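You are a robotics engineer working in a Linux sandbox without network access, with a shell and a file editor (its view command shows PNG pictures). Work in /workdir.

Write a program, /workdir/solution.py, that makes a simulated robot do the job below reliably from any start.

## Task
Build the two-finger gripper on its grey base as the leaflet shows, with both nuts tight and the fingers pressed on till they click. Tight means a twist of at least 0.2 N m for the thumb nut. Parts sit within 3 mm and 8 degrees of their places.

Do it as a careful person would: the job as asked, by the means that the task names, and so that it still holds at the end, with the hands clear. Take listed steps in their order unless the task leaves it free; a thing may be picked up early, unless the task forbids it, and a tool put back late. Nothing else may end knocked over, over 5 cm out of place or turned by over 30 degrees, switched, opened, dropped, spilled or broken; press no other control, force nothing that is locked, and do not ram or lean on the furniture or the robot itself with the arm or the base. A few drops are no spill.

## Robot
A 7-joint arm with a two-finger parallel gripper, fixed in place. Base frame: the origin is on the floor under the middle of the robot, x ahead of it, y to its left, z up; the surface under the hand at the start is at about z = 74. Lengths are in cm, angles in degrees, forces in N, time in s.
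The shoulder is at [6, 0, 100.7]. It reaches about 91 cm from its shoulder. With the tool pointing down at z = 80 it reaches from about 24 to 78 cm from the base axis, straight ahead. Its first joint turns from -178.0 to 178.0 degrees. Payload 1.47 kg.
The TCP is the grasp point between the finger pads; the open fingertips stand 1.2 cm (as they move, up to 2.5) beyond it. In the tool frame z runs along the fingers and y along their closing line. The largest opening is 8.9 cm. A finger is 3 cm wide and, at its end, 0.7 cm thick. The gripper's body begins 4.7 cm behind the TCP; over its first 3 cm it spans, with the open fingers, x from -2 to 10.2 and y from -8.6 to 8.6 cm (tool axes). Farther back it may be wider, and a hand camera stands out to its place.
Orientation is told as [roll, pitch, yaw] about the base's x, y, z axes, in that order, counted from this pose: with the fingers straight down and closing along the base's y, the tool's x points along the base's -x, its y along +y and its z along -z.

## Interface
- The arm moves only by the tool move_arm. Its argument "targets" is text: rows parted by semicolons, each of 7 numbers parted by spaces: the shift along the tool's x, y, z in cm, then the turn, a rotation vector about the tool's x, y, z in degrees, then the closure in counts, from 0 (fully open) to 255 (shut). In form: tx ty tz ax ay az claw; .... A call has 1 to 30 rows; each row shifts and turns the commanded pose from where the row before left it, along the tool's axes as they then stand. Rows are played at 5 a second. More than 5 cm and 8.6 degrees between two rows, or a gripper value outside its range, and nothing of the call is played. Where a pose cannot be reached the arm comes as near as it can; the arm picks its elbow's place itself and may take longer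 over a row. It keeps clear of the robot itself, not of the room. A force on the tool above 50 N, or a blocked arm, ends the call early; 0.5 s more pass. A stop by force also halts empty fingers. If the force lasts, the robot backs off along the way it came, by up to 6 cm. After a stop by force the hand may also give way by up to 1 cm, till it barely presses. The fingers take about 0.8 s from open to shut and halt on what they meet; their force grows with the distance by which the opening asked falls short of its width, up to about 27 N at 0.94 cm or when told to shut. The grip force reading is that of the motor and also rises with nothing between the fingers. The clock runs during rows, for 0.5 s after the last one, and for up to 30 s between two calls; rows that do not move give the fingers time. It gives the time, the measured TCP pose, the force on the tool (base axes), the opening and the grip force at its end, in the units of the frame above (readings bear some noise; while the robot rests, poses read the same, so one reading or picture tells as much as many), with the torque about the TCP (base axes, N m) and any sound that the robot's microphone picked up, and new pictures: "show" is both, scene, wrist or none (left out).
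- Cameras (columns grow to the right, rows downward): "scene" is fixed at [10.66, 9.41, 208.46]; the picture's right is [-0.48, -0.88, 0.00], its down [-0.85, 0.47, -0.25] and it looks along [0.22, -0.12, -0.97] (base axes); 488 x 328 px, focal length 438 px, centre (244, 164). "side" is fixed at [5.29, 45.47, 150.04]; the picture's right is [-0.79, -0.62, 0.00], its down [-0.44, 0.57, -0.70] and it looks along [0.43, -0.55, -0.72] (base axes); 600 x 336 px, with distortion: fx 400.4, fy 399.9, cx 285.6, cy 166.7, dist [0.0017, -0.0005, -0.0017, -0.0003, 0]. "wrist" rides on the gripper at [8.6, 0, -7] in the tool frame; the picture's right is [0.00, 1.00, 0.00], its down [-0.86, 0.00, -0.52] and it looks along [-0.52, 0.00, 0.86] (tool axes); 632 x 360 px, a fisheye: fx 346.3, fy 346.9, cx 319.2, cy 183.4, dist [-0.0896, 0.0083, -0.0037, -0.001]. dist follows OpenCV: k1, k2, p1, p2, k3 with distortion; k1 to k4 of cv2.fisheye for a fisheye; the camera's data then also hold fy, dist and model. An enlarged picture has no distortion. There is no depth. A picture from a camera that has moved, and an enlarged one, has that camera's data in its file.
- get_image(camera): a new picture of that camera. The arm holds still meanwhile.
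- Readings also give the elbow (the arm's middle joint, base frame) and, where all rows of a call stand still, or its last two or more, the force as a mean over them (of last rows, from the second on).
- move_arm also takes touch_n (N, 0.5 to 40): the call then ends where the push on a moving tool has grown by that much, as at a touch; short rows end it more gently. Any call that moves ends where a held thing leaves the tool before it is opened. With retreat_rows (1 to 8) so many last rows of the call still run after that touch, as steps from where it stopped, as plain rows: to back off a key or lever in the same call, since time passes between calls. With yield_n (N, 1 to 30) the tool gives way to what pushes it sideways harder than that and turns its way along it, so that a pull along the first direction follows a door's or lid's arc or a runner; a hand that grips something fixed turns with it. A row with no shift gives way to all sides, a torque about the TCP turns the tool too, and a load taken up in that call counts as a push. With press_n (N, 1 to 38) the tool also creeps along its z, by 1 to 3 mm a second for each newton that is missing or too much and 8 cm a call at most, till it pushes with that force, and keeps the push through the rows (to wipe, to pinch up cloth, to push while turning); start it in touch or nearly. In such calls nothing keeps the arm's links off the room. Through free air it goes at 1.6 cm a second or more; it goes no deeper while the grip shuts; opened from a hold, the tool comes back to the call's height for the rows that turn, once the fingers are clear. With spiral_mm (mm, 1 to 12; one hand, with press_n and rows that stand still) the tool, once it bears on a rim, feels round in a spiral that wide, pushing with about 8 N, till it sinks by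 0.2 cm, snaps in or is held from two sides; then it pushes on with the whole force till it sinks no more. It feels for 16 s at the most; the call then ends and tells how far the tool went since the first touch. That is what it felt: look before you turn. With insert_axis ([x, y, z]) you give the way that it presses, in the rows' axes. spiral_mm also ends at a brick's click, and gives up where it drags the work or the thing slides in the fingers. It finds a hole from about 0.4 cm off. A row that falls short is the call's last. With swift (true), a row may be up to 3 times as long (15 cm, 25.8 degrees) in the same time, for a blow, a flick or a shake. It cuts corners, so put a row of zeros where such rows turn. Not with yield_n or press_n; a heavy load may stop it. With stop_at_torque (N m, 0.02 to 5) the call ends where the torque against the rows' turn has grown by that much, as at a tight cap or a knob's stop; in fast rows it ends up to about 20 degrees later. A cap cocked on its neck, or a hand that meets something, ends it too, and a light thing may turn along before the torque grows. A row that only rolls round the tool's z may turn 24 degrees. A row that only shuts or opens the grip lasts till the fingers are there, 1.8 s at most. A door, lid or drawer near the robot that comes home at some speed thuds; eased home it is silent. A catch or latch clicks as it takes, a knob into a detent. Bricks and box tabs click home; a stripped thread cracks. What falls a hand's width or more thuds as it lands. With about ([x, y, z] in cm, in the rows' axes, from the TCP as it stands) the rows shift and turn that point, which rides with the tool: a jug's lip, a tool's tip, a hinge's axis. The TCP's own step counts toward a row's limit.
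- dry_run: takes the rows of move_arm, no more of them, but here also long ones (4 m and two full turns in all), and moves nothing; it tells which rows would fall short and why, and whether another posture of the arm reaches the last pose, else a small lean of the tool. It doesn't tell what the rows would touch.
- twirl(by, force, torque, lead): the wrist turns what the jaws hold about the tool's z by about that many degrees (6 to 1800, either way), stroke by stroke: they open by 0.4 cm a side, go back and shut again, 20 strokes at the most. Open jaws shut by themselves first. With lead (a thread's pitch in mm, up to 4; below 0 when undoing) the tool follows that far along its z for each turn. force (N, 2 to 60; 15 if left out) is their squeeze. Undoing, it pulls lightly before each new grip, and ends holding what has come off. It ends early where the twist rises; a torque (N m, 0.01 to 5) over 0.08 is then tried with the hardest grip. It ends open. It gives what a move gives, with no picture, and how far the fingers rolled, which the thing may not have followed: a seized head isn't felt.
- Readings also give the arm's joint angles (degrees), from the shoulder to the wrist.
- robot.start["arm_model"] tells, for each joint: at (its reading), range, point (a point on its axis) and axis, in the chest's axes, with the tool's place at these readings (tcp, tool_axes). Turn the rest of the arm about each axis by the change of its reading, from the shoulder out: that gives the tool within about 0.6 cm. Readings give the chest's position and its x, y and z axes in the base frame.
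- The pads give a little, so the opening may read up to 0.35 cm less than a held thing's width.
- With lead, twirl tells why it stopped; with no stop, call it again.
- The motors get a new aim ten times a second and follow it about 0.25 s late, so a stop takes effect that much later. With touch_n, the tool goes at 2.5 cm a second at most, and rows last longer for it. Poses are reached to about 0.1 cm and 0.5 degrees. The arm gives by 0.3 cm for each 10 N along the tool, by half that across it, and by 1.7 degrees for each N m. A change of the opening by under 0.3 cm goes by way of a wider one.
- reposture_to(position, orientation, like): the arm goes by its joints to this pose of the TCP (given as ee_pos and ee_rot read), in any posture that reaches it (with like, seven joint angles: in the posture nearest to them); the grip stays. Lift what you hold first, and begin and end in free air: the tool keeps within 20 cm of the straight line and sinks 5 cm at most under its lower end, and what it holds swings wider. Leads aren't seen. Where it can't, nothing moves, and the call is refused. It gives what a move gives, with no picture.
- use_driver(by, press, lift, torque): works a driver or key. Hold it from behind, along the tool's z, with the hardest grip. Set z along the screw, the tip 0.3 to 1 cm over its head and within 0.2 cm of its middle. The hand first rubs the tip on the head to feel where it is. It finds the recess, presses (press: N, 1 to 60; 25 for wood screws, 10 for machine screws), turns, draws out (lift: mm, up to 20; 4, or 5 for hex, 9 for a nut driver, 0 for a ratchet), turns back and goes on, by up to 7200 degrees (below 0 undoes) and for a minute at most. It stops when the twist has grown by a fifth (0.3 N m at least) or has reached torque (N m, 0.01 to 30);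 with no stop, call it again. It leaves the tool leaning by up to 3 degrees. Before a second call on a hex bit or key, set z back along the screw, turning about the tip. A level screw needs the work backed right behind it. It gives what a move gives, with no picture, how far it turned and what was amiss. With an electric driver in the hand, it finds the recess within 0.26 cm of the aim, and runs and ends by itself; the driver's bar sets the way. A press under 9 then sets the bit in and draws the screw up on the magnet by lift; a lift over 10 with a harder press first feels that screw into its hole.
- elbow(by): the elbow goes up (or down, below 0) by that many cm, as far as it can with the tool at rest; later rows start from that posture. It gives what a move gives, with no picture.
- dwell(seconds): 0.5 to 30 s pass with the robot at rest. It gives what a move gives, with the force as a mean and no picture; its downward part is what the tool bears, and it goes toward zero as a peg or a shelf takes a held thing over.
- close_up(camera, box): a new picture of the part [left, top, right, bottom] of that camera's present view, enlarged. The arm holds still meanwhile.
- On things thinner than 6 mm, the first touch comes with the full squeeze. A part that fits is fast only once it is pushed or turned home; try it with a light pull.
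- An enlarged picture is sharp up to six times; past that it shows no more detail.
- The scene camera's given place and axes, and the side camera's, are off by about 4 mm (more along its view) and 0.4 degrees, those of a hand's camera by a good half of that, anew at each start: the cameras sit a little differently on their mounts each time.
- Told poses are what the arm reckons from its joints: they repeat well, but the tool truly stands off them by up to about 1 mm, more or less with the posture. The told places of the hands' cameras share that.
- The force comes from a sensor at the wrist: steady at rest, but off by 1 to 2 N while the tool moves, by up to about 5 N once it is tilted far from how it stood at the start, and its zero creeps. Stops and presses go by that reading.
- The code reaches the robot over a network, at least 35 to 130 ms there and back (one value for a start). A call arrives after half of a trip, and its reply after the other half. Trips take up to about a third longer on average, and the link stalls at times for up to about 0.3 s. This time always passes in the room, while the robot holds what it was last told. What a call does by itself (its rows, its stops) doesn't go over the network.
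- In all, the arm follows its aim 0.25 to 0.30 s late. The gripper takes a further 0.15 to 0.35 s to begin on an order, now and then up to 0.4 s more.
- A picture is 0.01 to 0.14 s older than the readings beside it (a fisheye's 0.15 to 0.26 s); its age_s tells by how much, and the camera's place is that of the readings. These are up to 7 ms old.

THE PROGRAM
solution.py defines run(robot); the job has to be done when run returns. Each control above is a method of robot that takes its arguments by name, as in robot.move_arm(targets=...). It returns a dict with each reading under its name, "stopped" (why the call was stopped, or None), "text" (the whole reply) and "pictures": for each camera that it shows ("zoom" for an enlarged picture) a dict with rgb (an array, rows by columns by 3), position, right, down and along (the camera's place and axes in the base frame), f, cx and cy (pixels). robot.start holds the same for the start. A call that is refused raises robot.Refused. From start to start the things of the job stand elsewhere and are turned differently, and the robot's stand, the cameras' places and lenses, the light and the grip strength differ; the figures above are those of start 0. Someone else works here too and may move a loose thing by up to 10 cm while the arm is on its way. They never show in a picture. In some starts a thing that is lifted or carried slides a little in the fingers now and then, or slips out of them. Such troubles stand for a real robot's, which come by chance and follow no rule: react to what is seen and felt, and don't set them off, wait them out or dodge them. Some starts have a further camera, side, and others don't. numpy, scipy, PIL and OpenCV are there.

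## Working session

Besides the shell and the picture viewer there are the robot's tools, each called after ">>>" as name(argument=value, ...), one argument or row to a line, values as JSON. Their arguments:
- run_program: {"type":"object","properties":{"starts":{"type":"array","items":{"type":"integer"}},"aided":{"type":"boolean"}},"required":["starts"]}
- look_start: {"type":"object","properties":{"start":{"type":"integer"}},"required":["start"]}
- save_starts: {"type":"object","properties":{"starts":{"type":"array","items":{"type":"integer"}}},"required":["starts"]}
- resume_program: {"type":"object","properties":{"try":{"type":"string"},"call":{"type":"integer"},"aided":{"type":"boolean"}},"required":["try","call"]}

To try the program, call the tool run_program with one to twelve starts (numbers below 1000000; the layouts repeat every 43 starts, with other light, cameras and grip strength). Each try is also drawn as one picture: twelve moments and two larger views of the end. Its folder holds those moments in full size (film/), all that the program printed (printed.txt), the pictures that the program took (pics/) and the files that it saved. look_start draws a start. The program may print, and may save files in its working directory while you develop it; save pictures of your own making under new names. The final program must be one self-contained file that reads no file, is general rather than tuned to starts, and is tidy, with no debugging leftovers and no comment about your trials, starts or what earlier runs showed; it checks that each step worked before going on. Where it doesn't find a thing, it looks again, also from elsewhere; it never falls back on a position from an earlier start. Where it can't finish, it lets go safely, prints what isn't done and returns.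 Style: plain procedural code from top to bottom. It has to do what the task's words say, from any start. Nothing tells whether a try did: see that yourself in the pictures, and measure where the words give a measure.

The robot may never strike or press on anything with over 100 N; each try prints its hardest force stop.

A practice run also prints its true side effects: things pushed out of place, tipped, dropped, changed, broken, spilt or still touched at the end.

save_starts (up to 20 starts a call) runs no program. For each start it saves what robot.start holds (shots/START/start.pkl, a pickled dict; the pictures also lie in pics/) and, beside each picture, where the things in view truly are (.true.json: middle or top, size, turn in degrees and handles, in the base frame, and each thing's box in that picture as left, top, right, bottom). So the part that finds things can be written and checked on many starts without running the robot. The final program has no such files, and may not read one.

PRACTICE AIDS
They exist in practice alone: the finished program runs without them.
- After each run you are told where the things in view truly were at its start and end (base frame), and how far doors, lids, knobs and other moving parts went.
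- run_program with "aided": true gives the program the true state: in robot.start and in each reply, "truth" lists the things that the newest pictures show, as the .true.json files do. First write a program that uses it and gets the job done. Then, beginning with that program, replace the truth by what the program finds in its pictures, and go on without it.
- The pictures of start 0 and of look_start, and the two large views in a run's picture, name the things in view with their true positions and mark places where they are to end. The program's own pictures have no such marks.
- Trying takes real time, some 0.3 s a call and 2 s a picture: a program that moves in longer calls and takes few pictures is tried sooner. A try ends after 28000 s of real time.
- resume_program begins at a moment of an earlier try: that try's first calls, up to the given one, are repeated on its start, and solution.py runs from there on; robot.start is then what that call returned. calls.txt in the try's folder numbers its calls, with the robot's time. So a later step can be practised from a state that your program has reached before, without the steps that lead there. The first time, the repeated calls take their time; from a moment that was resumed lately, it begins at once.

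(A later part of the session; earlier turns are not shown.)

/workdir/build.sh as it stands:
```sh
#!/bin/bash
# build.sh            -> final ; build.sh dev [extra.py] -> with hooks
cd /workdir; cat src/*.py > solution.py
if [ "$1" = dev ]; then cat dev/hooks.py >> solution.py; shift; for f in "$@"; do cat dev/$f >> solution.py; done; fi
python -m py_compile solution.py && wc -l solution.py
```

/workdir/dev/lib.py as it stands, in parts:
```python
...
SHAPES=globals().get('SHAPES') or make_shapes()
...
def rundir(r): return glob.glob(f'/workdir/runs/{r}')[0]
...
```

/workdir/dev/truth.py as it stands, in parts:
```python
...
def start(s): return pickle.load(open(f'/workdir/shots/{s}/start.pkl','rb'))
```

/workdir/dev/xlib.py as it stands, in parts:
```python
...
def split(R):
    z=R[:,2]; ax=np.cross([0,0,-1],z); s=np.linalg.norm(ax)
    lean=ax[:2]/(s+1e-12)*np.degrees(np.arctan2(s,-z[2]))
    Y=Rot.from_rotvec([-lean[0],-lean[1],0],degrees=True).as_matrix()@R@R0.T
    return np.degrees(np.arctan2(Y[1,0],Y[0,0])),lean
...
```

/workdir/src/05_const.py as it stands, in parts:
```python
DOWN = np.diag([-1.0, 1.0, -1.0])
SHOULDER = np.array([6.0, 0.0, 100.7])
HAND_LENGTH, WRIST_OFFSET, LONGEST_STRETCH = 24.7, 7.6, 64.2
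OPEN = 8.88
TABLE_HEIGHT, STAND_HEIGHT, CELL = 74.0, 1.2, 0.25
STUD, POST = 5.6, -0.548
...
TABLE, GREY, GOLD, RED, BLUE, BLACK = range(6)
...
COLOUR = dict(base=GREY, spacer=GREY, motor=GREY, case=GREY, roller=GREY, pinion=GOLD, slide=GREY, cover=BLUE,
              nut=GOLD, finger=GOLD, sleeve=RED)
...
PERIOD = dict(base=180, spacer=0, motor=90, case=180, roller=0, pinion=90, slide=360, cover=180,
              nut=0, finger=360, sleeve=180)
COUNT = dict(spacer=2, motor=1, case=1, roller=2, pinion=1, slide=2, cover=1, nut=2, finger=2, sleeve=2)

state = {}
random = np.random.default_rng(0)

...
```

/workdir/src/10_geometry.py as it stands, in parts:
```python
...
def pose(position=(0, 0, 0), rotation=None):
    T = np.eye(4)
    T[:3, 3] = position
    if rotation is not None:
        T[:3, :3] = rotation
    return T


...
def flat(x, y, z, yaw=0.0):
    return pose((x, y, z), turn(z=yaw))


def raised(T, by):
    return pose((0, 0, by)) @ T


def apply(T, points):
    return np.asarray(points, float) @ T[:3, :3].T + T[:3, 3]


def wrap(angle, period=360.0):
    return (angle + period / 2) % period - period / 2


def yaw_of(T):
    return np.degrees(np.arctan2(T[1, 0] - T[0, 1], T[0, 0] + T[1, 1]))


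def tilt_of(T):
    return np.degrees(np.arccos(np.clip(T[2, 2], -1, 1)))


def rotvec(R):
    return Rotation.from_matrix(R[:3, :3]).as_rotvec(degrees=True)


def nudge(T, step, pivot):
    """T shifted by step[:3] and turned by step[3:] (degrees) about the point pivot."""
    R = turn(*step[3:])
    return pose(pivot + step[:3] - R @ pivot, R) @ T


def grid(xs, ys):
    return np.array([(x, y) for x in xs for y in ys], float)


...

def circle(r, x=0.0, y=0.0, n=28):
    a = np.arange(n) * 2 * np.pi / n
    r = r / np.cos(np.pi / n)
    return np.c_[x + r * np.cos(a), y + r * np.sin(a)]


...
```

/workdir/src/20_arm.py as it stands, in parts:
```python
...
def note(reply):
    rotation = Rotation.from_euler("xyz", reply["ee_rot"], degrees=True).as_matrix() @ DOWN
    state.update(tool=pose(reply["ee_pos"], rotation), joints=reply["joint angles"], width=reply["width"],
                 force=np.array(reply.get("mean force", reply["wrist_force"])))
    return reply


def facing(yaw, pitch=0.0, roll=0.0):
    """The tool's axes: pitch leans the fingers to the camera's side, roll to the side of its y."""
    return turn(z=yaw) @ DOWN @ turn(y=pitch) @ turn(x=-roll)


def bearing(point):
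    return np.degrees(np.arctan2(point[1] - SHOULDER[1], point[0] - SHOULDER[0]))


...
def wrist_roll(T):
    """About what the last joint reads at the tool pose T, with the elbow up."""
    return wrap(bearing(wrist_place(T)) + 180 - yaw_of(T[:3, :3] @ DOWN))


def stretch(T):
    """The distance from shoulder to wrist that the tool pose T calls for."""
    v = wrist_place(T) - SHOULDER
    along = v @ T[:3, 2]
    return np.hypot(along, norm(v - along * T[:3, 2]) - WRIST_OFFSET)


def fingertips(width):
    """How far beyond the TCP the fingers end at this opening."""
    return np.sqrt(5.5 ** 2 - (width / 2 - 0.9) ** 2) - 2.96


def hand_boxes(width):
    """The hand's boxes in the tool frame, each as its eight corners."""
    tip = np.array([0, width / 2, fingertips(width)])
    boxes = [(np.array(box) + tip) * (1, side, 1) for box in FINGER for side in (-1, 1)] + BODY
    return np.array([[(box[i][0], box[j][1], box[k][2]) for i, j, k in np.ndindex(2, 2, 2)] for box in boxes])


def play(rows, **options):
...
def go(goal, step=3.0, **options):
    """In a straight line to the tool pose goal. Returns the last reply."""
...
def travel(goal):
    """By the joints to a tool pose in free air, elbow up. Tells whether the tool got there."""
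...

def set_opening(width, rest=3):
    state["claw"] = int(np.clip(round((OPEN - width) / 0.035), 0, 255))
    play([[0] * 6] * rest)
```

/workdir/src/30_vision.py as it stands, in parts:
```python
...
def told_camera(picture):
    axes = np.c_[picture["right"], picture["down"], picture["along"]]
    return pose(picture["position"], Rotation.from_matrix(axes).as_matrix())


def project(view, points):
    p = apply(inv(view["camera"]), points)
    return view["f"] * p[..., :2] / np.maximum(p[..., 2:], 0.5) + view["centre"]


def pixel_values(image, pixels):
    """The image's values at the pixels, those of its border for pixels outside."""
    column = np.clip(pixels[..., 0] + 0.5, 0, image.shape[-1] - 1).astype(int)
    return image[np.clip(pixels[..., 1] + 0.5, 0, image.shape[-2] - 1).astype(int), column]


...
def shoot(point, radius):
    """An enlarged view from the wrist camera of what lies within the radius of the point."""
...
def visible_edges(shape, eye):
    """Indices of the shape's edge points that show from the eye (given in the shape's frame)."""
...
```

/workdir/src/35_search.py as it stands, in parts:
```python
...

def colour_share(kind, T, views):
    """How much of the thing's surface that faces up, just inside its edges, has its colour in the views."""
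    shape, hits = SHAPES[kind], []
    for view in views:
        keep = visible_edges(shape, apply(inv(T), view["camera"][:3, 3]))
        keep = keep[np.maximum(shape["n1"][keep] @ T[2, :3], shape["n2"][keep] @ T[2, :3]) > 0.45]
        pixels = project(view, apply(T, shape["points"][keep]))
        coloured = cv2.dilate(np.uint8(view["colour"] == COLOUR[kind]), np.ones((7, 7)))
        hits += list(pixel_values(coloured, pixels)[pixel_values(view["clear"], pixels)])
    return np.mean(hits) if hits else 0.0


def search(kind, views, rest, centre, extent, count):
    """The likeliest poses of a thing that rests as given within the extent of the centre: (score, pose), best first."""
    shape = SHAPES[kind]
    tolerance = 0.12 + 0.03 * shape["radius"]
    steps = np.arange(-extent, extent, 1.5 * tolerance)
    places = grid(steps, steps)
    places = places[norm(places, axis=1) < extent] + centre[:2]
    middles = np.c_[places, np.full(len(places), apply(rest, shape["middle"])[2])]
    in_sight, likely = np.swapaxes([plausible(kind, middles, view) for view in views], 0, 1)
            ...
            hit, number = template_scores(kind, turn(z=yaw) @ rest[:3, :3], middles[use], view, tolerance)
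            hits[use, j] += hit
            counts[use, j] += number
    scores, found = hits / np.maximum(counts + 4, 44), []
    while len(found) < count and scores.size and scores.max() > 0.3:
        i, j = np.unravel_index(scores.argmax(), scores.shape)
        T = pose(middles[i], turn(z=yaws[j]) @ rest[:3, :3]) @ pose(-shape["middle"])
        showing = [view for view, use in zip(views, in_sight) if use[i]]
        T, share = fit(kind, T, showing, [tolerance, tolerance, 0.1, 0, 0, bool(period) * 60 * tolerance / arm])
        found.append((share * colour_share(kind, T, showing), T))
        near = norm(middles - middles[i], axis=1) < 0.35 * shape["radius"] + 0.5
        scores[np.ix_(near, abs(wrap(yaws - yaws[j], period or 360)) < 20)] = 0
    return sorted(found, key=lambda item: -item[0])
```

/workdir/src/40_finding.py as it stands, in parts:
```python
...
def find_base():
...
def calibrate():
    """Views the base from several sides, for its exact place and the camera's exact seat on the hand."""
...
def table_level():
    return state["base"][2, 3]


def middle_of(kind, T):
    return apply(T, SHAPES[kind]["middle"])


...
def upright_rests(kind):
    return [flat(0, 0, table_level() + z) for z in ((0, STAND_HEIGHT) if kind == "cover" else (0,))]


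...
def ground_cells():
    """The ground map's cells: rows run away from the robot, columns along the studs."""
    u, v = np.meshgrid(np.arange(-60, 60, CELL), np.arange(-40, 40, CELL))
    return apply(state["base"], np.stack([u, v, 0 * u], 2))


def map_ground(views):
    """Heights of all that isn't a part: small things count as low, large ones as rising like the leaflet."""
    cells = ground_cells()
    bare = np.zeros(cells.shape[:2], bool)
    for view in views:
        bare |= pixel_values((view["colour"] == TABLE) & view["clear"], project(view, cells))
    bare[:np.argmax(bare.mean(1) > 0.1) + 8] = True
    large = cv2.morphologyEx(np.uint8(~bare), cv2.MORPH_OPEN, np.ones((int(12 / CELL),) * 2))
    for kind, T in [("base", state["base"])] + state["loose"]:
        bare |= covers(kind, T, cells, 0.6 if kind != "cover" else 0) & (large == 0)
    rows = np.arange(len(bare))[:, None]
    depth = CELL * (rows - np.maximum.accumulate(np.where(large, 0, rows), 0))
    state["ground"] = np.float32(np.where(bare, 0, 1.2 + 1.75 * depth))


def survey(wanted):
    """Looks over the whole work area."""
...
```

View /tmp/a.png

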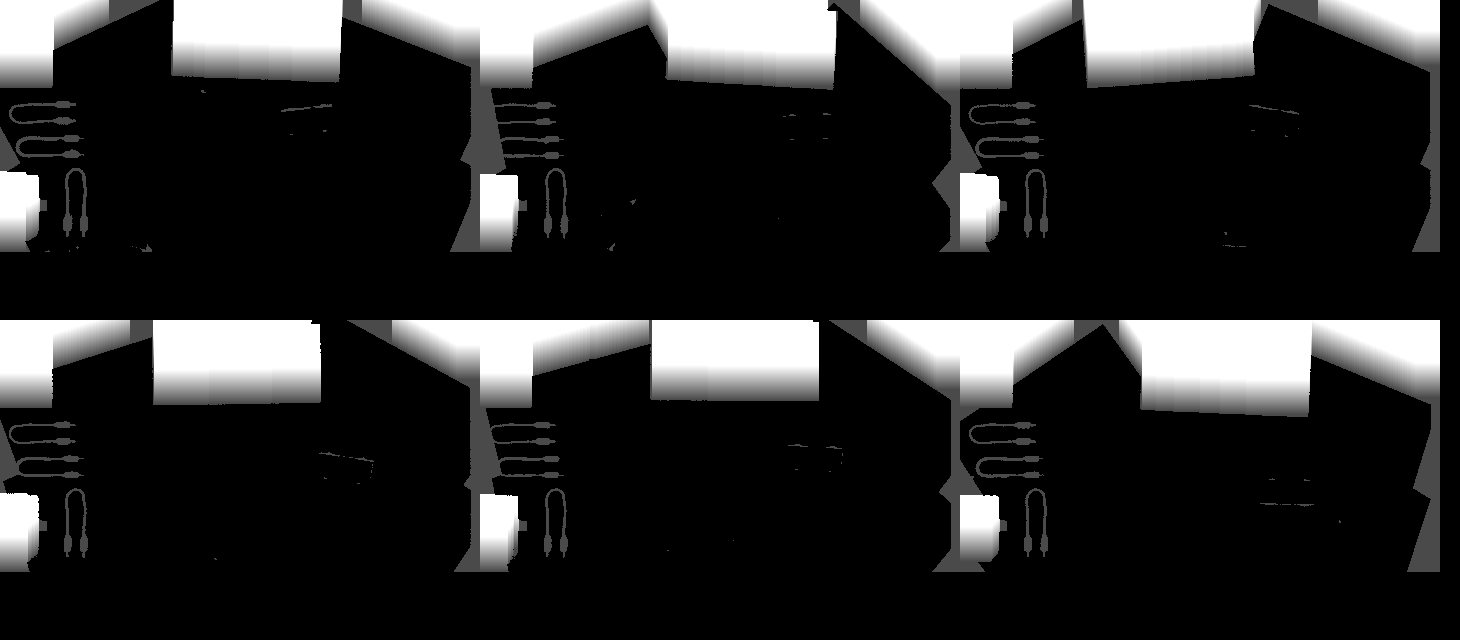

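```bash
cd /workdir; python - <<'E'
p='/workdir/src/35_search.py'; s=open(p).read()
a=s.index('def colour_share'); b=s.index('def search')
s=s[:a]+'''def colour_share(kind, T, views):
    """How well the views' colours suit the thing: its own along its upper edges, the table's round it."""
    shape, inside, outside = SHAPES[kind], [], []
    for view in views:
        eye = view["camera"][:3, 3]
        keep = visible_edges(shape, apply(inv(T), eye))
        keep = keep[np.maximum(shape["n1"][keep] @ T[2, :3], shape["n2"][keep] @ T[2, :3]) > 0.45]
        pixels = project(view, apply(T, shape["points"][keep]))
        coloured = cv2.dilate(np.uint8(view["colour"] == COLOUR[kind]), np.ones((7, 7)))
        inside += list(pixel_values(coloured, pixels)[pixel_values(view["clear"], pixels)])
        pixels, angles = project(view, apply(T, shape["starts"])), np.arange(40) * np.pi / 20
        ways = np.c_[np.cos(angles), np.sin(angles)]
        pixels = pixels[(ways @ pixels.T).argmax(1)] + ways * (3 + 0.3 * view["f"] / norm(eye - T[:3, 3]))
        outside += list((pixel_values(view["colour"], pixels) == TABLE)[pixel_values(view["clear"], pixels)])
    return np.mean(inside) * min(1, 0.4 + np.mean(outside)) if inside and outside else 0.0


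'''+s[b:]
s=s.replace("[tolerance, tolerance, 0.1, 0, 0, bool(period) * 60 * tolerance / arm]","[0.4, 0.4, 0.1, 0, 0, bool(period) * 60 * tolerance / arm]")
open(p,'w').write(s)
p='/workdir/src/05_const.py'; s=open(p).read()
s=s.replace("""
state = {}""","""
# Where each kind of part belongs on the base (its twin sits half a turn round), in the leaflet's order:
# x, y, z, the height at which it meets the first thing on its way down, and the part that carries it.
SEATS = dict(spacer=(-STUD, 0, 1.0, 8.04, None), motor=(0, 0, 1.0, 1.7, None), case=(0, 0, 4.7, 8.04, None),
             roller=(-STUD, 0, 5.2, 8.04, None), pinion=(0, 0, 5.2, 6.5, "motor"),
             slide=(-1.257, 1.68, 5.2, 8.04, "pinion"), cover=(0, 0, 6.5, 8.4, None), nut=(-STUD, 0, 6.9, 8.04, None),
             finger=(-1.257 + POST, 0.958, 6.98, 8.4, "slide"), sleeve=(-1.257 + POST, -0.007, 10.98, 13.18, "finger"))

# Grips on an upright part: x, y, the fingertips' height, the hand's turns, the width gripped,
# the most that the hand may lean sideways, and whether the part can be built in from this grip.
ANY, ACROSS, ALONG = range(0, 360, 15), (0, 180), (90, 270)
GRIPS = dict(
    spacer=[(0, 0, 2.0, ANY, 1.6, 0, True)],
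    motor=[(0, 0, 1.6, ACROSS + ALONG, 4.22, 0, True)],
    case=[(x, 0, 0.35, ACROSS, 5.66, 10, True) for x in (0, -1.5, 1.5)]
    + [(0, y, 0.75, ACROSS, 0.34, 22, False) for y in (-2.66, 2.66)],
    roller=[(0, 0, 0.22, ANY, 1.86, 0, True)],
    pinion=[(0, 0, 1.28, ANY, 1.7, 0, True)],
    slide=[(POST - 0.6, 0.25, 1.9, ACROSS, 0.81, 0, True), (0, 0.25, 0.25, ALONG, 7.35, 0, False),
           (1.5, 0.03, 0.25, ACROSS, 1.41, 0, False), (-1.5, 0.03, 0.25, ACROSS, 1.41, 0, False)],
    cover=[(x, 0, -0.25, ACROSS, 5.71, 10, True) for x in (0, -1.2, 1.2)],
    nut=[(0, 0, 1.0, ANY, 2.55, 0, True)],
    finger=[(0, -0.965, 3.6, ACROSS, 1.61, 0, True), (0, -0.965, 3.6, ALONG, 0.8, 0, True)],
    sleeve=[(0, 0, 0.8, ACROSS, 2.3, 0, True), (0, 0, 0.8, ALONG, 1.5, 0, True)])
SPARE = 1.3

state = {}""")
open(p,'w').write(s)
E
cat > src/50_planning.py <<'E'
# ---------------------------------------------------------------- planning

def assembly():
    """The base and the parts on it, as (kind, pose)."""
    return [("base", state["base"])] + [(kind, state["base"] @ T) for (kind, _), T in state["built"].items()]


def to_cells(points):
    return (apply(inv(state["base"]), points)[..., :2] + (60, 40)) / CELL


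def height_map():
    """Heights over the table of everything but the part that is being fetched."""
    boxes = [apply(T, box_corners(box)) for kind, T in assembly() + state["loose"] for box in SHAPES[kind]["boxes"]]
    heights = np.zeros_like(state["ground"])
    for corners in sorted(boxes, key=lambda c: c[:, 2].max()):
        hull = cv2.convexHull(np.int32(np.round(to_cells(corners))))
        cv2.fillConvexPoly(heights, hull, float(corners[:, 2].max() - table_level()))
    return np.maximum(heights, state["ground"])


def danger_maps():
    """Pairs of a cost and the heights under which the hand incurs it, for ever wider margins."""
    heights, maps = height_map(), []
    for margin, cost in ((0.0, 200), (0.3, 100), (0.6, 20), (1.0, 6), (2.0, 2)):
        disc = cv2.getStructuringElement(cv2.MORPH_ELLIPSE, (2 * round(margin / CELL) + 1,) * 2)
        wide = cv2.dilate(heights, disc)
        maps.append((cost, table_level() + wide + margin * (wide > 0)))
    return maps


def hand_points(width):
    lines = [np.linspace(c[0], c[-1], 4 if norm(c[-1] - c[0]) < 5 else 7).T for c in hand_boxes(width)]
    return np.vstack([np.stack(np.meshgrid(*line), 3).reshape(-1, 3) for line in lines])


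def danger(maps, T, points):
    points = apply(T, points)
    cells = to_cells(points)
    hits = [(cost, np.count_nonzero(points[:, 2] < pixel_values(heights, cells))) for cost, heights in maps]
    return sum(cost * (1 + 0.02 * number) for cost, number in hits if number)


def strain(T):
    """A cost for tool poses near the limits of the arm; infinite beyond them."""
    if not 20 < stretch(T) < LONGEST_STRETCH or abs(wrist_roll(T)) > 160:
        return np.inf
    return (wrist_roll(T) / 70) ** 2 + max(0, abs(wrist_roll(T)) - 125) + max(0, stretch(T) - 62)


def above(T, by):
    """The tool pose raised, and drawn towards the shoulder if the arm is too short for that."""
    T = raised(T, by)
    while stretch(T) > LONGEST_STRETCH:
        T = pose(np.r_[SHOULDER[:2] - T[:2, 3], 0] * 0.002) @ T
    return T


def lowest(T):
    """The height of the lowest point of the fingers and of what they hold, at the tool pose T."""
    points = hand_boxes(1.8).reshape(-1, 3)
    if state["held"]:
        kind, held = state["held"]
        points = np.r_[points, apply(held, SHAPES[kind]["starts"])]
    return apply(T, points)[:, 2].min()


def aloft(T):
    """The tool pose raised until the hand and its load clear all the parts."""
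    top = max(apply(at, SHAPES[kind]["starts"])[:, 2].max() for kind, at in assembly() + state["loose"])
    return above(T, max(0.0, top + 2.0 - lowest(T)))


def seat_pose(kind, number):
    return flat(0, 0, 0, 180 * number) @ flat(*SEATS[kind][:3])


def best_seat(kind, held):
    """For a part held so: a cost, the free seat's number and the part's turn on it that suit the arm best."""
    options = []
    for number in range(COUNT[kind]):
        for yaw in range(0, 360, PERIOD[kind] or 180) if (kind, number) not in state["built"] else ():
            seat = seat_pose(kind, number) @ flat(0, 0, 0, yaw)
            T = seat @ inv(held)
            crosswise, outward = abs(T[1, 0]), T[0, 0] * np.sign(seat[0, 3])
            options.append((strain(state["base"] @ raised(T, 3)) + 8 * crosswise - outward, number, yaw))
    return min(options)


def in_hand(kind, T, tool, centre):
    """The part's pose in the tool frame once the fingers have centred it."""
    held = inv(tool) @ T
    if not PERIOD[kind]:
        held = held @ flat(0, 0, 0, wrap(yaw_of(tool[:3, :3] @ DOWN) - yaw_of(T)))
    held[1, 3] -= apply(held, centre)[1]
    return held


def grasp_pose(point, rotation, width):
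    """The tool pose at which the fingers reach down to the point's height on either side of it."""
    anchor = (-0.9 * np.clip(rotation[2, 0] / 0.25, -1, 1), 0, fingertips(width))
    T = pose(point - rotation @ anchor, rotation)
    ends = [apply(T, box)[:, 2].min() for box in hand_boxes(width)[:2]]
    return raised(T, max(point[2] - max(ends), table_level() + 0.1 - min(ends)))


def plan_grasp(kind, T):
    """The best way to take an upright part: tool pose, width, the grip's centre, and whether it suits building in."""
    maps, options = danger_maps(), []
    for x, y, z, yaws, width, most_roll, final in GRIPS[kind]:
        points = hand_points(min(OPEN, width + SPARE))
        rolls = [roll for roll in (0, -3, 3, -6, 6, -10, 10, -16, 16, -22, 22) if abs(roll) <= most_roll]
        for yaw, (pitch, roll) in [(yaw, lean) for yaw in yaws for lean in grid((0, 7, 14, 22, 30, 38), rolls)]:
            tool = grasp_pose(apply(T, (x, y, z)), facing(yaw_of(T) + yaw, pitch, roll), width)
            direct = final and not pitch and not roll
            cost = strain(raised(tool, 2)) + 0.3 * pitch + abs(roll) + (abs(x) if kind in ("case", "cover") else 0)
            cost += best_seat(kind, in_hand(kind, T, tool, (x, y, z)))[0] if direct else 50 + 10 * (not final)
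            if cost < min([np.inf] + [option[0] for option in options]):
                options.append((cost + danger(maps, tool, points), tool, width, (x, y, z), direct))
    if not options:
        raise Trouble(f"the {kind} is out of reach")
    return min(options, key=lambda option: option[0])[1:]


def free_spot(kind, near):
    """A bare place on the table, within easy reach and close to the point near."""
    room = cv2.distanceTransform(np.uint8((height_map() == 0) & state["table"]), cv2.DIST_L2, 5) * CELL
    cells = ground_cells()
    reach = norm((cells - SHOULDER)[..., :2], axis=2)
    cost = (norm((cells - near)[..., :2], axis=2) + 15 * np.maximum(0, SHAPES[kind]["radius"] + 4.5 - room)
            + 5 * np.maximum(0, abs(reach - 52) - 12))
    return cells.reshape(-1, 3)[cost.argmin()]


E
cat > src/60_handling.py <<'E'
# ---------------------------------------------------------------- handling the parts

def rise():
    go(aloft(state["aim"]), step=2.0)


def fly(goal):
    """Up, and over all the parts to above the tool pose goal."""
    if lowest(state["aim"]) < lowest(aloft(state["aim"])) - 0.3:
        rise()
    check_hold()
    arrived = travel(aloft(goal))
    check_hold()
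    if not arrived:
        raise Trouble("the arm doesn't get there")


def check_hold():
    if state["held"] and state["width"] < 0.5 * state["grip width"]:
        kind, state["held"] = state["held"][0], None
        raise Trouble(f"the {kind} has slipped out of the fingers")


def look_closely(kind, T):
    """The part's exact pose, seen from where the hand is; None if it isn't there."""
    middle = middle_of(kind, T)
    view = shoot(middle, SHAPES[kind]["radius"] + 2.5)
    rest = min(upright_rests(kind), key=lambda rest: abs(rest[2, 3] - T[2, 3]))
    found = search(kind, [view], rest, middle, 1.5, 4)
    return found[0][1] if found and found[0][0] > 0.45 else None


def take(kind, T):
    """Picks the part up. Tells whether it is held so that it can be built in."""
    tool, width, _, _ = plan_grasp(kind, T)
    for _ in range(2):
        fly(tool)
        set_opening(width + SPARE)
        planned, T = tool, look_closely(kind, T)
        if T is None:
            raise Trouble(f"the {kind} is no longer where it was")
        tool, width, centre, direct = plan_grasp(kind, T)
        if norm(rotvec(inv(planned) @ tool)) < 25:
            break
    else:
        fly(tool)
    state["claw"] = claw_for(width + SPARE)
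    top = apply(T, SHAPES[kind]["starts"])[:, 2].max()
    if (go(above(tool, top + 1.0 - lowest(tool)), step=1.0, touch_n=6)["stopped"]
            or go(tool, step=0.3, touch_n=5)["stopped"]):
        raise Trouble(f"the fingers meet something on the way to the {kind}")
    set_opening(0)
    if not -0.5 < state["width"] - width < 0.3 or state["width"] < 0.03:
        set_opening(width + SPARE)
        raise Trouble(f"the fingers don't close properly on the {kind}")
    state.update({"held": (kind, in_hand(kind, T, state["tool"], centre)), "grip width": state["width"]})
    return direct


def let_go(spare=0.7):
    set_opening(state["width"] + 0.3 + spare)
    kind, held = state["held"]
    state["held"] = None
    return kind, state["tool"] @ held


def put_down():
    """Stands the held part on a free spot of the table."""
    kind, held = state["held"]
    T = state["aim"] @ held
    middle = middle_of(kind, T)
    spot = free_spot(kind, middle)
    tool = pose(spot - middle) @ state["aim"]
    tool = nudge(tool, np.array([0, 0, 0, 0, 0, bearing(spot) - bearing(middle)]), spot)
    tool = raised(tool, table_level() - lowest(tool))
    fly(tool)
    if not go(raised(tool, 1.2), step=1.0, touch_n=5)["stopped"]:
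        go(raised(tool, -0.4), step=0.15, touch_n=3)
    check_hold()
    kind, T = let_go()
    state["loose"].append((kind, flat(*T[:2, 3], table_level(), yaw_of(T))))


def measure_base(view, others):
    T, share = fit("base", state["base"], [view], [0.08, 0.08, 0.06, 0, 0, 0.15], others)
    if share > 0.4:
        state["base"] = T


def measure_built(view, key, others=()):
    """Updates a built part's place from the view. Returns the share of its edges that the view bears out."""
    kind, T = key[0], state["base"] @ state["built"][key]
    others = [thing for thing in assembly() if not np.allclose(thing[1], T) or thing[0] != kind] + list(others)
    T, share = fit(kind, T, [view], [0.08, 0.08, 0.03, 0, 0, 2 * bool(PERIOD[kind])], others)
    if share > 0.4:
        state["built"][key] = inv(state["base"]) @ T
    return share


def exact_seat(kind, number, view, others):
    """The seat in the base's frame, following the part that carries it."""
    seat, carrier = seat_pose(kind, number), SEATS[kind][4]
    if not carrier:
        return seat
    key = carrier, number % COUNT[carrier]
    measure_built(view, key, others)
    T, nominal = state["built"][key], seat_pose(*key)
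    drift = flat(*T[:2, 3], nominal[2, 3], yaw_of(T)) @ inv(nominal)
    if kind == "slide":
        meshing = seat[:3, 1] * 1.2
        drift = pose((apply(drift, meshing) - meshing) * (1, 0.5, 0))
    return drift @ seat


def measure_held(view):
    """Updates the held part's pose in the fingers from the view."""
    kind, held = state["held"]
    tool, spin = state["tool"], bool(PERIOD[kind])
    T, share = fit(kind, tool @ held, [view], [0.35, 0.08, 0.35, 0.7, 5, 2 * spin], axes=tool[:3, :3])
    near, near_share = fit(kind, tool @ held, [view], [0.1, 0.06, 0.06, 0.3, 0.7, 1.5 * spin], axes=tool[:3, :3])
    if near_share > share - 0.04:
        T, share = near, near_share
    if share < 0.4:
        raise Trouble(f"the {kind} doesn't show properly in the fingers")
    state["held"] = kind, inv(tool) @ T


def line_up(number, yaw):
    """Brings the held part exactly over its seat. Returns the tool pose at which it is seated."""
    kind = state["held"][0]
    gap = SEATS[kind][3] - SEATS[kind][2] + 0.6
    seated = state["base"] @ seat_pose(kind, number) @ flat(0, 0, 0, yaw) @ inv(state["held"][1])
    fly(seated)
    for _ in range(4):
        hover = raised(seated, gap)
        go(hover, step=1.0, touch_n=6)
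        check_hold()
        view = shoot(middle_of(kind, state["tool"] @ state["held"][1]), 9)
        measure_held(view)
        load = [(kind, state["tool"] @ state["held"][1])]
        measure_base(view, assembly()[1:] + load)
        seat = exact_seat(kind, number, view, load)
        seated = state["base"] @ seat @ flat(0, 0, 0, yaw) @ inv(state["held"][1])
        change = inv(hover) @ raised(seated, gap)
        if norm(change[:3, 3]) < 0.25 and norm(rotvec(change)) < 2:
            break
    go(raised(seated, gap - 0.3), step=0.3, touch_n=5)
    return seated


def short_of(seated):
    return state["tool"][2, 3] - seated[2, 3]


def insert(seated, force):
    """Lowers the held part until it sits, feeling for the way in where it catches."""
    for _ in range(3):
        go(raised(seated, -0.3), step=0.2, touch_n=force)
        check_hold()
        if short_of(seated) < 0.2:
            return True
        play([[0] * 6] * 2, press_n=force + 6, spiral_mm=2.5)
        state["aim"] = pose(state["tool"][:3, 3], seated[:3, :3])
        seated = pose(np.r_[state["tool"][:2, 3], seated[2, 3]], seated[:3, :3])
    return short_of(seated) < 0.2


def build_in():
    kind = state["held"][0]
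    _, number, yaw = best_seat(*state["held"])
    seated = line_up(number, yaw)
    if not insert(seated, 5):
        raise Trouble(f"the {kind} doesn't go in")
    let_go()
    state["built"][kind, number] = seat_pose(kind, number)
    rise()
    view = shoot(state["base"][:3, 3] + (0, 0, 5), 10)
    measure_base(view, assembly()[1:])
    measure_built(view, (kind, number))


def fetch(kind):
    """Gets a part of this kind into the fingers, fit for building in."""
    for _ in range(3):
        thing = min((thing for thing in state["loose"] if thing[0] == kind),
                    key=lambda thing: norm(thing[1][:2, 3] - state["base"][:2, 3]))
        state["loose"] = [other for other in state["loose"] if other is not thing]
        if take(*thing):
            return
        put_down()


E
python - <<'E'
p='/workdir/src/20_arm.py'; s=open(p).read()
s=s.replace("""    return np.array([[(box[i][0], box[j][1], box[k][2]) for i, j, k in np.ndindex(2, 2, 2)] for box in boxes])""","""    return np.array([box_corners(box) for box in boxes])""")
s=s.replace("""def set_opening(width, rest=3):
    state["claw"] = int(np.clip(round((OPEN - width) / 0.035), 0, 255))
    play([[0] * 6] * rest)
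""","""def claw_for(width):
    return int(np.clip(round((OPEN - width) / 0.035), 0, 255))


def set_opening(width):
    state["claw"] = claw_for(width)
    play([[0] * 6] * 2)
""")
open(p,'w').write(s)
p='/workdir/src/10_geometry.py'; s=open(p).read()
s=s.replace("""def circle(r,""","""def box_corners(box):
    return np.array([(box[i][0], box[j][1], box[k][2]) for i, j, k in np.ndindex(2, 2, 2)])


def circle(r,""")
open(p,'w').write(s)
p='/workdir/src/40_finding.py'; s=open(p).read()
s=s.replace("""    bare[:np.argmax(bare.mean(1) > 0.1) + 8] = True
""","""    front = np.argmax(bare.mean(1) > 0.1) + 8
    bare[:front] = True
""")
s=s.replace("""    state["ground"] = np.float32(np.where(bare, 0, 1.2 + 1.75 * depth))
""","""    state.update(ground=np.float32(np.where(bare, 0, 1.2 + 1.75 * depth)), table=bare & (rows > front))
""")
open(p,'w').write(s)
E
cat > dev/hooks.py <<'E'
# ---- dev hooks
import pickle,time,re
_n=[0]; _log=open('log.txt','a',buffering=1); _calls=[0]; _t=[0]
def L(*a): print(f'[{_calls[0]} t{_t[0]:.0f}]',*a,file=_log)
def P6(T): return ' '.join(f'{v:.2f}' for v in T[:3,3])+' | '+' '.join(f'{v:.1f}' for v in rotvec(T))
def dump(name='state'): pickle.dump({k:v for k,v in state.items() if k not in('robot','lens')},open(name+'.pkl','wb'))
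class Spy:
    def __init__(s,r): s.r=r; s.start=r.start; s.Refused=r.Refused
    def __getattr__(s,name):
        def f(**k):
            _calls[0]+=1
            try: r=getattr(s.r,name)(**k)
            except s.r.Refused as e: L('REFUSED',name,e); raise
            _t[0]=r.get('t',_t[0])
            if name!='close_up':
                extra=[l for l in r['text'].split('\n') if l and not re.match(r'(t|ee_pos|ee_rot|wrist_force|ft_torque|width|grip_force|joint angles|elbow|chest position|chest axes|mean force|truth):',l)]
                o={a:b for a,b in k.items() if a not in('targets','position','orientation','like')}
                loc=apply(inv(state['base']),r['ee_pos']).round(2) if 'base' in state else r['ee_pos']
                q=r['joint angles']
                L('  .',name[:4],k['targets'].count(';')+1 if 'targets' in k else '',o or '',loc,'F',r.get('mean force',r['wrist_force']),'w',r['width'],f'q3 {q[2]:.0f} q7 {q[6]:.0f}',' / '.join(extra)[:400])
            return r
        return f
_mv=make_view
def make_view(picture,tool,width):
    v=_mv(picture,tool,width); _n[0]+=1; v['n']=_n[0]
    pickle.dump(dict(picture,rgb=cv2.imencode('.png',picture['rgb'])[1],tool=tool,width=width,correction=state['correction'],tag=state.get('tag'),st={k:state.get(k) for k in('base','built','loose','held')}),open(f'v{_n[0]:03d}.pkl','wb'))
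    return v
_fit=fit; _quiet=[0]; _fits=open('fits.pkl','ab',buffering=0)
def fit(kind,T,views,spread,others=(),axes=np.eye(3)):
    r=_fit(kind,T,views,spread,others,axes)
    if not _quiet[0]:
        d=(middle_of(kind,r[0])-middle_of(kind,T))@axes; a=rotvec(r[0]@inv(T))@axes
        L('   fit',kind,'v',views[0]['n'],f'{r[1]:.2f}',d.round(2),a.round(1))
        pickle.dump((views[0]['n'],kind,T,r[0],r[1],spread,others,axes),_fits)
    return r
_search=search
def search(kind,views,rest,centre,extent,count):
    _quiet[0]+=1; r=_search(kind,views,rest,centre,extent,count); _quiet[0]-=1
    if len(views)==1 and r:
        L('   search',kind,'v',views[0]['n'],[round(float(s),2) for s,T in r[:4]],(middle_of(kind,r[0][1])-centre).round(2))
        pickle.dump((views[0]['n'],kind,r[0][1],r[0][1],r[0][0],None,(),None),_fits)
    return r
def traced(name):
    g=globals()[name]
    def f(*a,**k):
        state['tag']=name
        L(name,*[x for x in a if isinstance(x,(str,int,float))]); r=g(*a,**k)
        if name=='plan_grasp': L('   ->',P6(inv(state['base'])@r[0]@pose(rotation=DOWN)),r[1:],f'stretch {stretch(r[0]):.1f}')
        if name in('survey','build_in'): dump(f'state{_calls[0]}')
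        return r
    globals()[name]=f
for _k in 'find_base calibrate survey take plan_grasp put_down line_up insert build_in'.split(): traced(_k)
_Trouble=Trouble
class Trouble(_Trouble):
    def __init__(s,m): L('TROUBLE',m); super().__init__(m)
E
cat > dev/x3.py <<'E'
def run(robot):
    robot=Spy(robot); note(robot.start); w=robot.start['pictures']['wrist']
    state.update(robot=robot,claw=0,aim=state['tool'],lens=w,mount=inv(state['tool'])@told_camera(w),correction=np.eye(4),loose=[],built={},held=None)
    state['base']=find_base()
    calibrate()
    survey([k for k in COUNT for i in range(COUNT[k])])
    for kind in list(SEATS)[:7]:
        for i in range(COUNT[kind]):
            fetch(kind); build_in()
E
cat > dev/t3.py <<'E'
exec(open('/workdir/dev/lib.py').read())
for s in (2,3,6,9,10,12):
    st=pickle.load(open(rundir(f'009_start{s}')+'/state.pkl','rb')); state.update(st,built={},held=None); state['table']=state['ground']==0
    out=[]; t0=time.time()
    for th in st['loose']:
        state['loose']=[o for o in st['loose'] if o is not th]
        try:
            tool,w,c,direct=plan_grasp(*th)
            out.append(f"{th[0]}{'' if direct else '!'} w{w} tilt{180-tilt_of(tool):.0f} q{wrist_roll(tool):.0f} d{danger(danger_maps(),tool,hand_points(w+SPARE)):.0f}")
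        except Trouble as e: out.append(str(e))
    print(s,round(time.time()-t0,1),' | '.join(out))
E
python dev/t3.py
```

```text
2 0.7 cover! w5.71 tilt12 q73 d33 | nut w2.55 tilt0 q-56 d3 | case w5.66 tilt0 q39 d0 | spacer w1.6 tilt0 q-6 d0 | nut w2.55 tilt0 q-42 d0 | roller w1.86 tilt0 q6 d0 | roller w1.86 tilt0 q-7 d0 | spacer w1.6 tilt0 q29 d2 | motor! w4.22 tilt22 q14 d0 | finger w1.61 tilt0 q44 d0 | sleeve w1.5 tilt0 q-9 d4 | slide w0.81 tilt0 q-77 d0 | finger w1.61 tilt0 q-30 d0 | sleeve w2.3 tilt0 q-48 d0 | slide w0.81 tilt0 q116 d0 | pinion w1.7 tilt0 q41 d0
3 0.7 cover w5.71 tilt0 q54 d2 | spacer w1.6 tilt0 q-49 d3 | nut w2.55 tilt0 q29 d2 | roller w1.86 tilt0 q96 d3 | spacer w1.6 tilt0 q37 d0 | nut w2.55 tilt0 q19 d10 | roller w1.86 tilt0 q56 d6 | case w5.66 tilt0 q22 d0 | finger w1.61 tilt0 q-97 d0 | motor w4.22 tilt0 q-3 d2 | finger w1.61 tilt0 q105 d3 | slide w0.81 tilt0 q-84 d0 | sleeve w2.3 tilt0 q-123 d32 | sleeve w1.5 tilt0 q-47 d15 | slide w0.81 tilt0 q73 d9 | pinion w1.7 tilt0 q9 d0
6 0.7 cover! w5.71 tilt7 q90 d36 | nut w2.55 tilt0 q-106 d0 | nut w2.55 tilt0 q50 d0 | spacer w1.6 tilt0 q-1 d0 | case w5.66 tilt0 q-75 d3 | roller w1.86 tilt0 q44 d0 | slide w0.81 tilt0 q11 d0 | roller! w1.86 tilt22 q11 d0 | finger w1.61 tilt0 q114 d0 | spacer! w1.6 tilt14 q-45 d0 | motor w4.22 tilt0 q5 d10 | sleeve w1.5 tilt0 q-8 d11 | finger w1.61 tilt0 q-4 d2 | sleeve w1.5 tilt0 q13 d3 | slide w0.81 tilt0 q83 d12 | pinion w1.7 tilt0 q-20 d0
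9 0.6 nut w2.55 tilt0 q12 d2 | cover! w5.71 tilt30 q81 d11 | nut w2.55 tilt0 q31 d0 | case! w5.66 tilt9 q-68 d2 | spacer w1.6 tilt0 q-41 d0 | finger! w0.8 tilt30 q24 d0 | roller w1.86 tilt0 q4 d0 | roller w1.86 tilt0 q90 d0 | spacer w1.6 tilt0 q6 d0 | finger w1.61 tilt0 q47 d0 | motor w4.22 tilt0 q-15 d0 | sleeve w2.3 tilt0 q87 d4 | sleeve w1.5 tilt0 q21 d10 | slide w0.81 tilt0 q-119 d2 | slide w0.81 tilt0 q56 d3 | pinion w1.7 tilt0 q19 d2
10 0.6 nut w2.55 tilt0 q-19 d0 | cover! w5.71 tilt30 q73 d3 | nut w2.55 tilt0 q112 d5 | spacer w1.6 tilt0 q-7 d3 | roller w1.86 tilt0 q-53 d3 | case w5.66 tilt0 q-39 d0 | roller w1.86 tilt0 q-8 d3 | finger! w0.8 tilt14 q42 d0 | spacer w1.6 tilt0 q7 d0 | motor w4.22 tilt0 q-82 d10 | finger w1.61 tilt0 q26 d9 | slide w0.81 tilt0 q-43 d0 | sleeve w1.5 tilt0 q7 d10 | slide w0.81 tilt0 q-19 d0 | sleeve w1.5 tilt0 q-3 d2 | pinion! w1.7 tilt30 q-8 d0
12 0.7 case w5.66 tilt0 q-83 d0 | nut w2.55 tilt0 q-6 d0 | nut w2.55 tilt0 q2 d0 | cover w5.71 tilt0 q73 d36 | spacer w1.6 tilt0 q13 d0 | spacer w1.6 tilt0 q-6 d0 | roller w1.86 tilt0 q-46 d0 | roller w1.86 tilt0 q-2 d0 | motor w4.22 tilt0 q-8 d0 | finger w0.8 tilt0 q68 d0 | sleeve w2.3 tilt0 q-63 d0 | sleeve w2.3 tilt0 q73 d0 | finger w1.61 tilt0 q-79 d0 | slide w0.81 tilt0 q-53 d0 | pinion w1.7 tilt0 q45 d0 | slide w0.81 tilt0 q-129 d3
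```

```bash
cd /workdir; ./build.sh dev x3.py
```

```text
1108 solution.py
```

>>> run_program(
  starts=[3,9],
  aided=true,
)

```text
start 3: the program ran to its end; ended at 391 s after 218 calls; force stops 0; side effects: none; picture: runs/010_start3/film.png
truly, at the start (base frame, cm): gear motor middle [41.5, 10.4, 76.8], turned -71.0 degrees; gear case middle [54.1, 16.9, 74.9], turned 177.0 degrees; brass pinion middle [44.3, -33.6, 75.1], turned -140.0 degrees; slotted cover middle [57.1, -33.9, 75.4], turned -88.0 degrees; spacer tube middle [33.1, 23.4, 75.8], turned -177.0 degrees; guide roller middle [41.6, 3.5, 74.6], turned 100.0 degrees; toothed slide middle [43.6, -46.4, 75.6], turned -146.0 degrees; finger sleeve middle [39.4, -16.1, 75.2], turned -68.0 degrees; spacer tube middle [32.1, -20.5, 75.8], turned 20.0 degrees; guide roller middle [56.6, -3.5, 74.6], turned 97.0 degrees; toothed slide middle [36.7, -24.2, 75.6], turned 67.0 degrees; finger sleeve middle [41.9, -0.3, 75.2], turned -58.0 degrees; thumb nut middle [29.3, 15.9, 75.2], turned 54.0 degrees; gripper finger middle [59.3, -9.5, 77.1], turned -94.0 degrees; thumb nut middle [36.9, 17.5, 75.2], turned -67.0 degrees; gripper finger middle [34.4, -14.0, 77.1], turned 49.0 degrees
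truly, at the end (base frame, cm): gear motor middle [49.0, -12.0, 77.8], turned -179.0 degrees; gear case middle [49.0, -12.0, 79.5], turned 90.0 degrees; brass pinion middle [49.0, -12.0, 80.3], turned -177.0 degrees; slotted cover middle [49.0, -12.0, 80.6], turned -90.0 degrees; spacer tube middle [49.0, -6.4, 76.8], turned -178.0 degrees; guide roller middle [49.0, -6.4, 79.8], turned 100.0 degrees; toothed slide middle [50.8, -10.7, 80.8], turned -90.0 degrees; finger sleeve middle [39.4, -16.1, 75.2], turned -68.0 degrees; spacer tube middle [49.0, -17.6, 76.8], turned 5.0 degrees; guide roller middle [49.0, -17.6, 79.8], turned -54.0 degrees; toothed slide middle [47.3, -13.4, 80.8], turned 90.0 degrees; finger sleeve middle [41.9, -0.3, 75.2], turned -58.0 degrees; thumb nut middle [29.3, 15.9, 75.2], turned 54.0 degrees; gripper finger middle [59.3, -9.5, 77.1], turned -94.0 degrees; thumb nut middle [36.9, 17.5, 75.2], turned -67.0 degrees; gripper finger middle [34.4, -14.0, 77.1], turned 49.0 degrees

start 9: the program ran to its end; ended at 448 s after 234 calls; force stops 0; side effects: none; picture: runs/010_start9/film.png
truly, at the start (base frame, cm): gear motor middle [43.2, 49.5, 76.8], turned -22.0 degrees; gear case middle [59.5, 53.0, 74.9], turned -68.0 degrees; brass pinion middle [56.9, 28.1, 75.1], turned -170.0 degrees; slotted cover middle [77.4, 24.0, 75.4], turned -54.0 degrees; spacer tube middle [30.1, 54.9, 75.8], turned -97.0 degrees; guide roller middle [45.4, 39.2, 74.6], turned -161.0 degrees; toothed slide middle [55.2, 21.4, 75.6], turned -36.0 degrees; finger sleeve middle [40.6, 31.4, 75.2], turned -69.0 degrees; spacer tube middle [28.4, 45.5, 75.8], turned 30.0 degrees; guide roller middle [36.6, 63.4, 74.6],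 turned -131.0 degrees; toothed slide middle [61.7, 21.0, 75.6], turned -35.0 degrees; finger sleeve middle [38.3, 43.1, 75.2], turned -34.0 degrees; thumb nut middle [48.3, 25.4, 75.2], turned 55.0 degrees; gripper finger middle [75.7, 38.4, 77.1], turned 99.0 degrees; thumb nut middle [32.8, 41.3, 75.2], turned -46.0 degrees; gripper finger middle [67.6, 32.5, 77.1], turned -20.0 degrees
truly, at the end (base frame, cm): gear motor middle [57.3, 40.3, 77.8], turned -134.0 degrees; gear case middle [57.3, 40.3, 79.5], turned 135.0 degrees; brass pinion middle [57.3, 40.3, 80.3], turned -132.0 degrees; slotted cover middle [57.3, 40.3, 80.6], turned -45.0 degrees; spacer tube middle [53.3, 44.3, 76.8], turned -22.0 degrees; guide roller middle [61.3, 36.3, 79.8], turned 78.0 degrees; toothed slide middle [57.1, 38.1, 80.8], turned 135.0 degrees; finger sleeve middle [40.6, 31.4, 75.2], turned -69.0 degrees; spacer tube middle [61.3, 36.4, 76.8], turned -119.0 degrees; guide roller middle [53.3, 44.3, 79.8], turned -56.0 degrees; toothed slide middle [57.6, 42.4, 80.8], turned -45.0 degrees; finger sleeve middle [38.3, 43.1, 75.2], turned -34.0 degrees; thumb nut middle [48.3, 25.4, 75.2], turned 55.0 degrees; gripper finger middle [75.7, 38.4, 77.1], turned 99.0 degrees; thumb nut middle [32.8, 41.3, 75.2], turned -46.0 degrees; gripper finger middle [67.6, 32.5, 77.1], turned -20.0 degrees
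```

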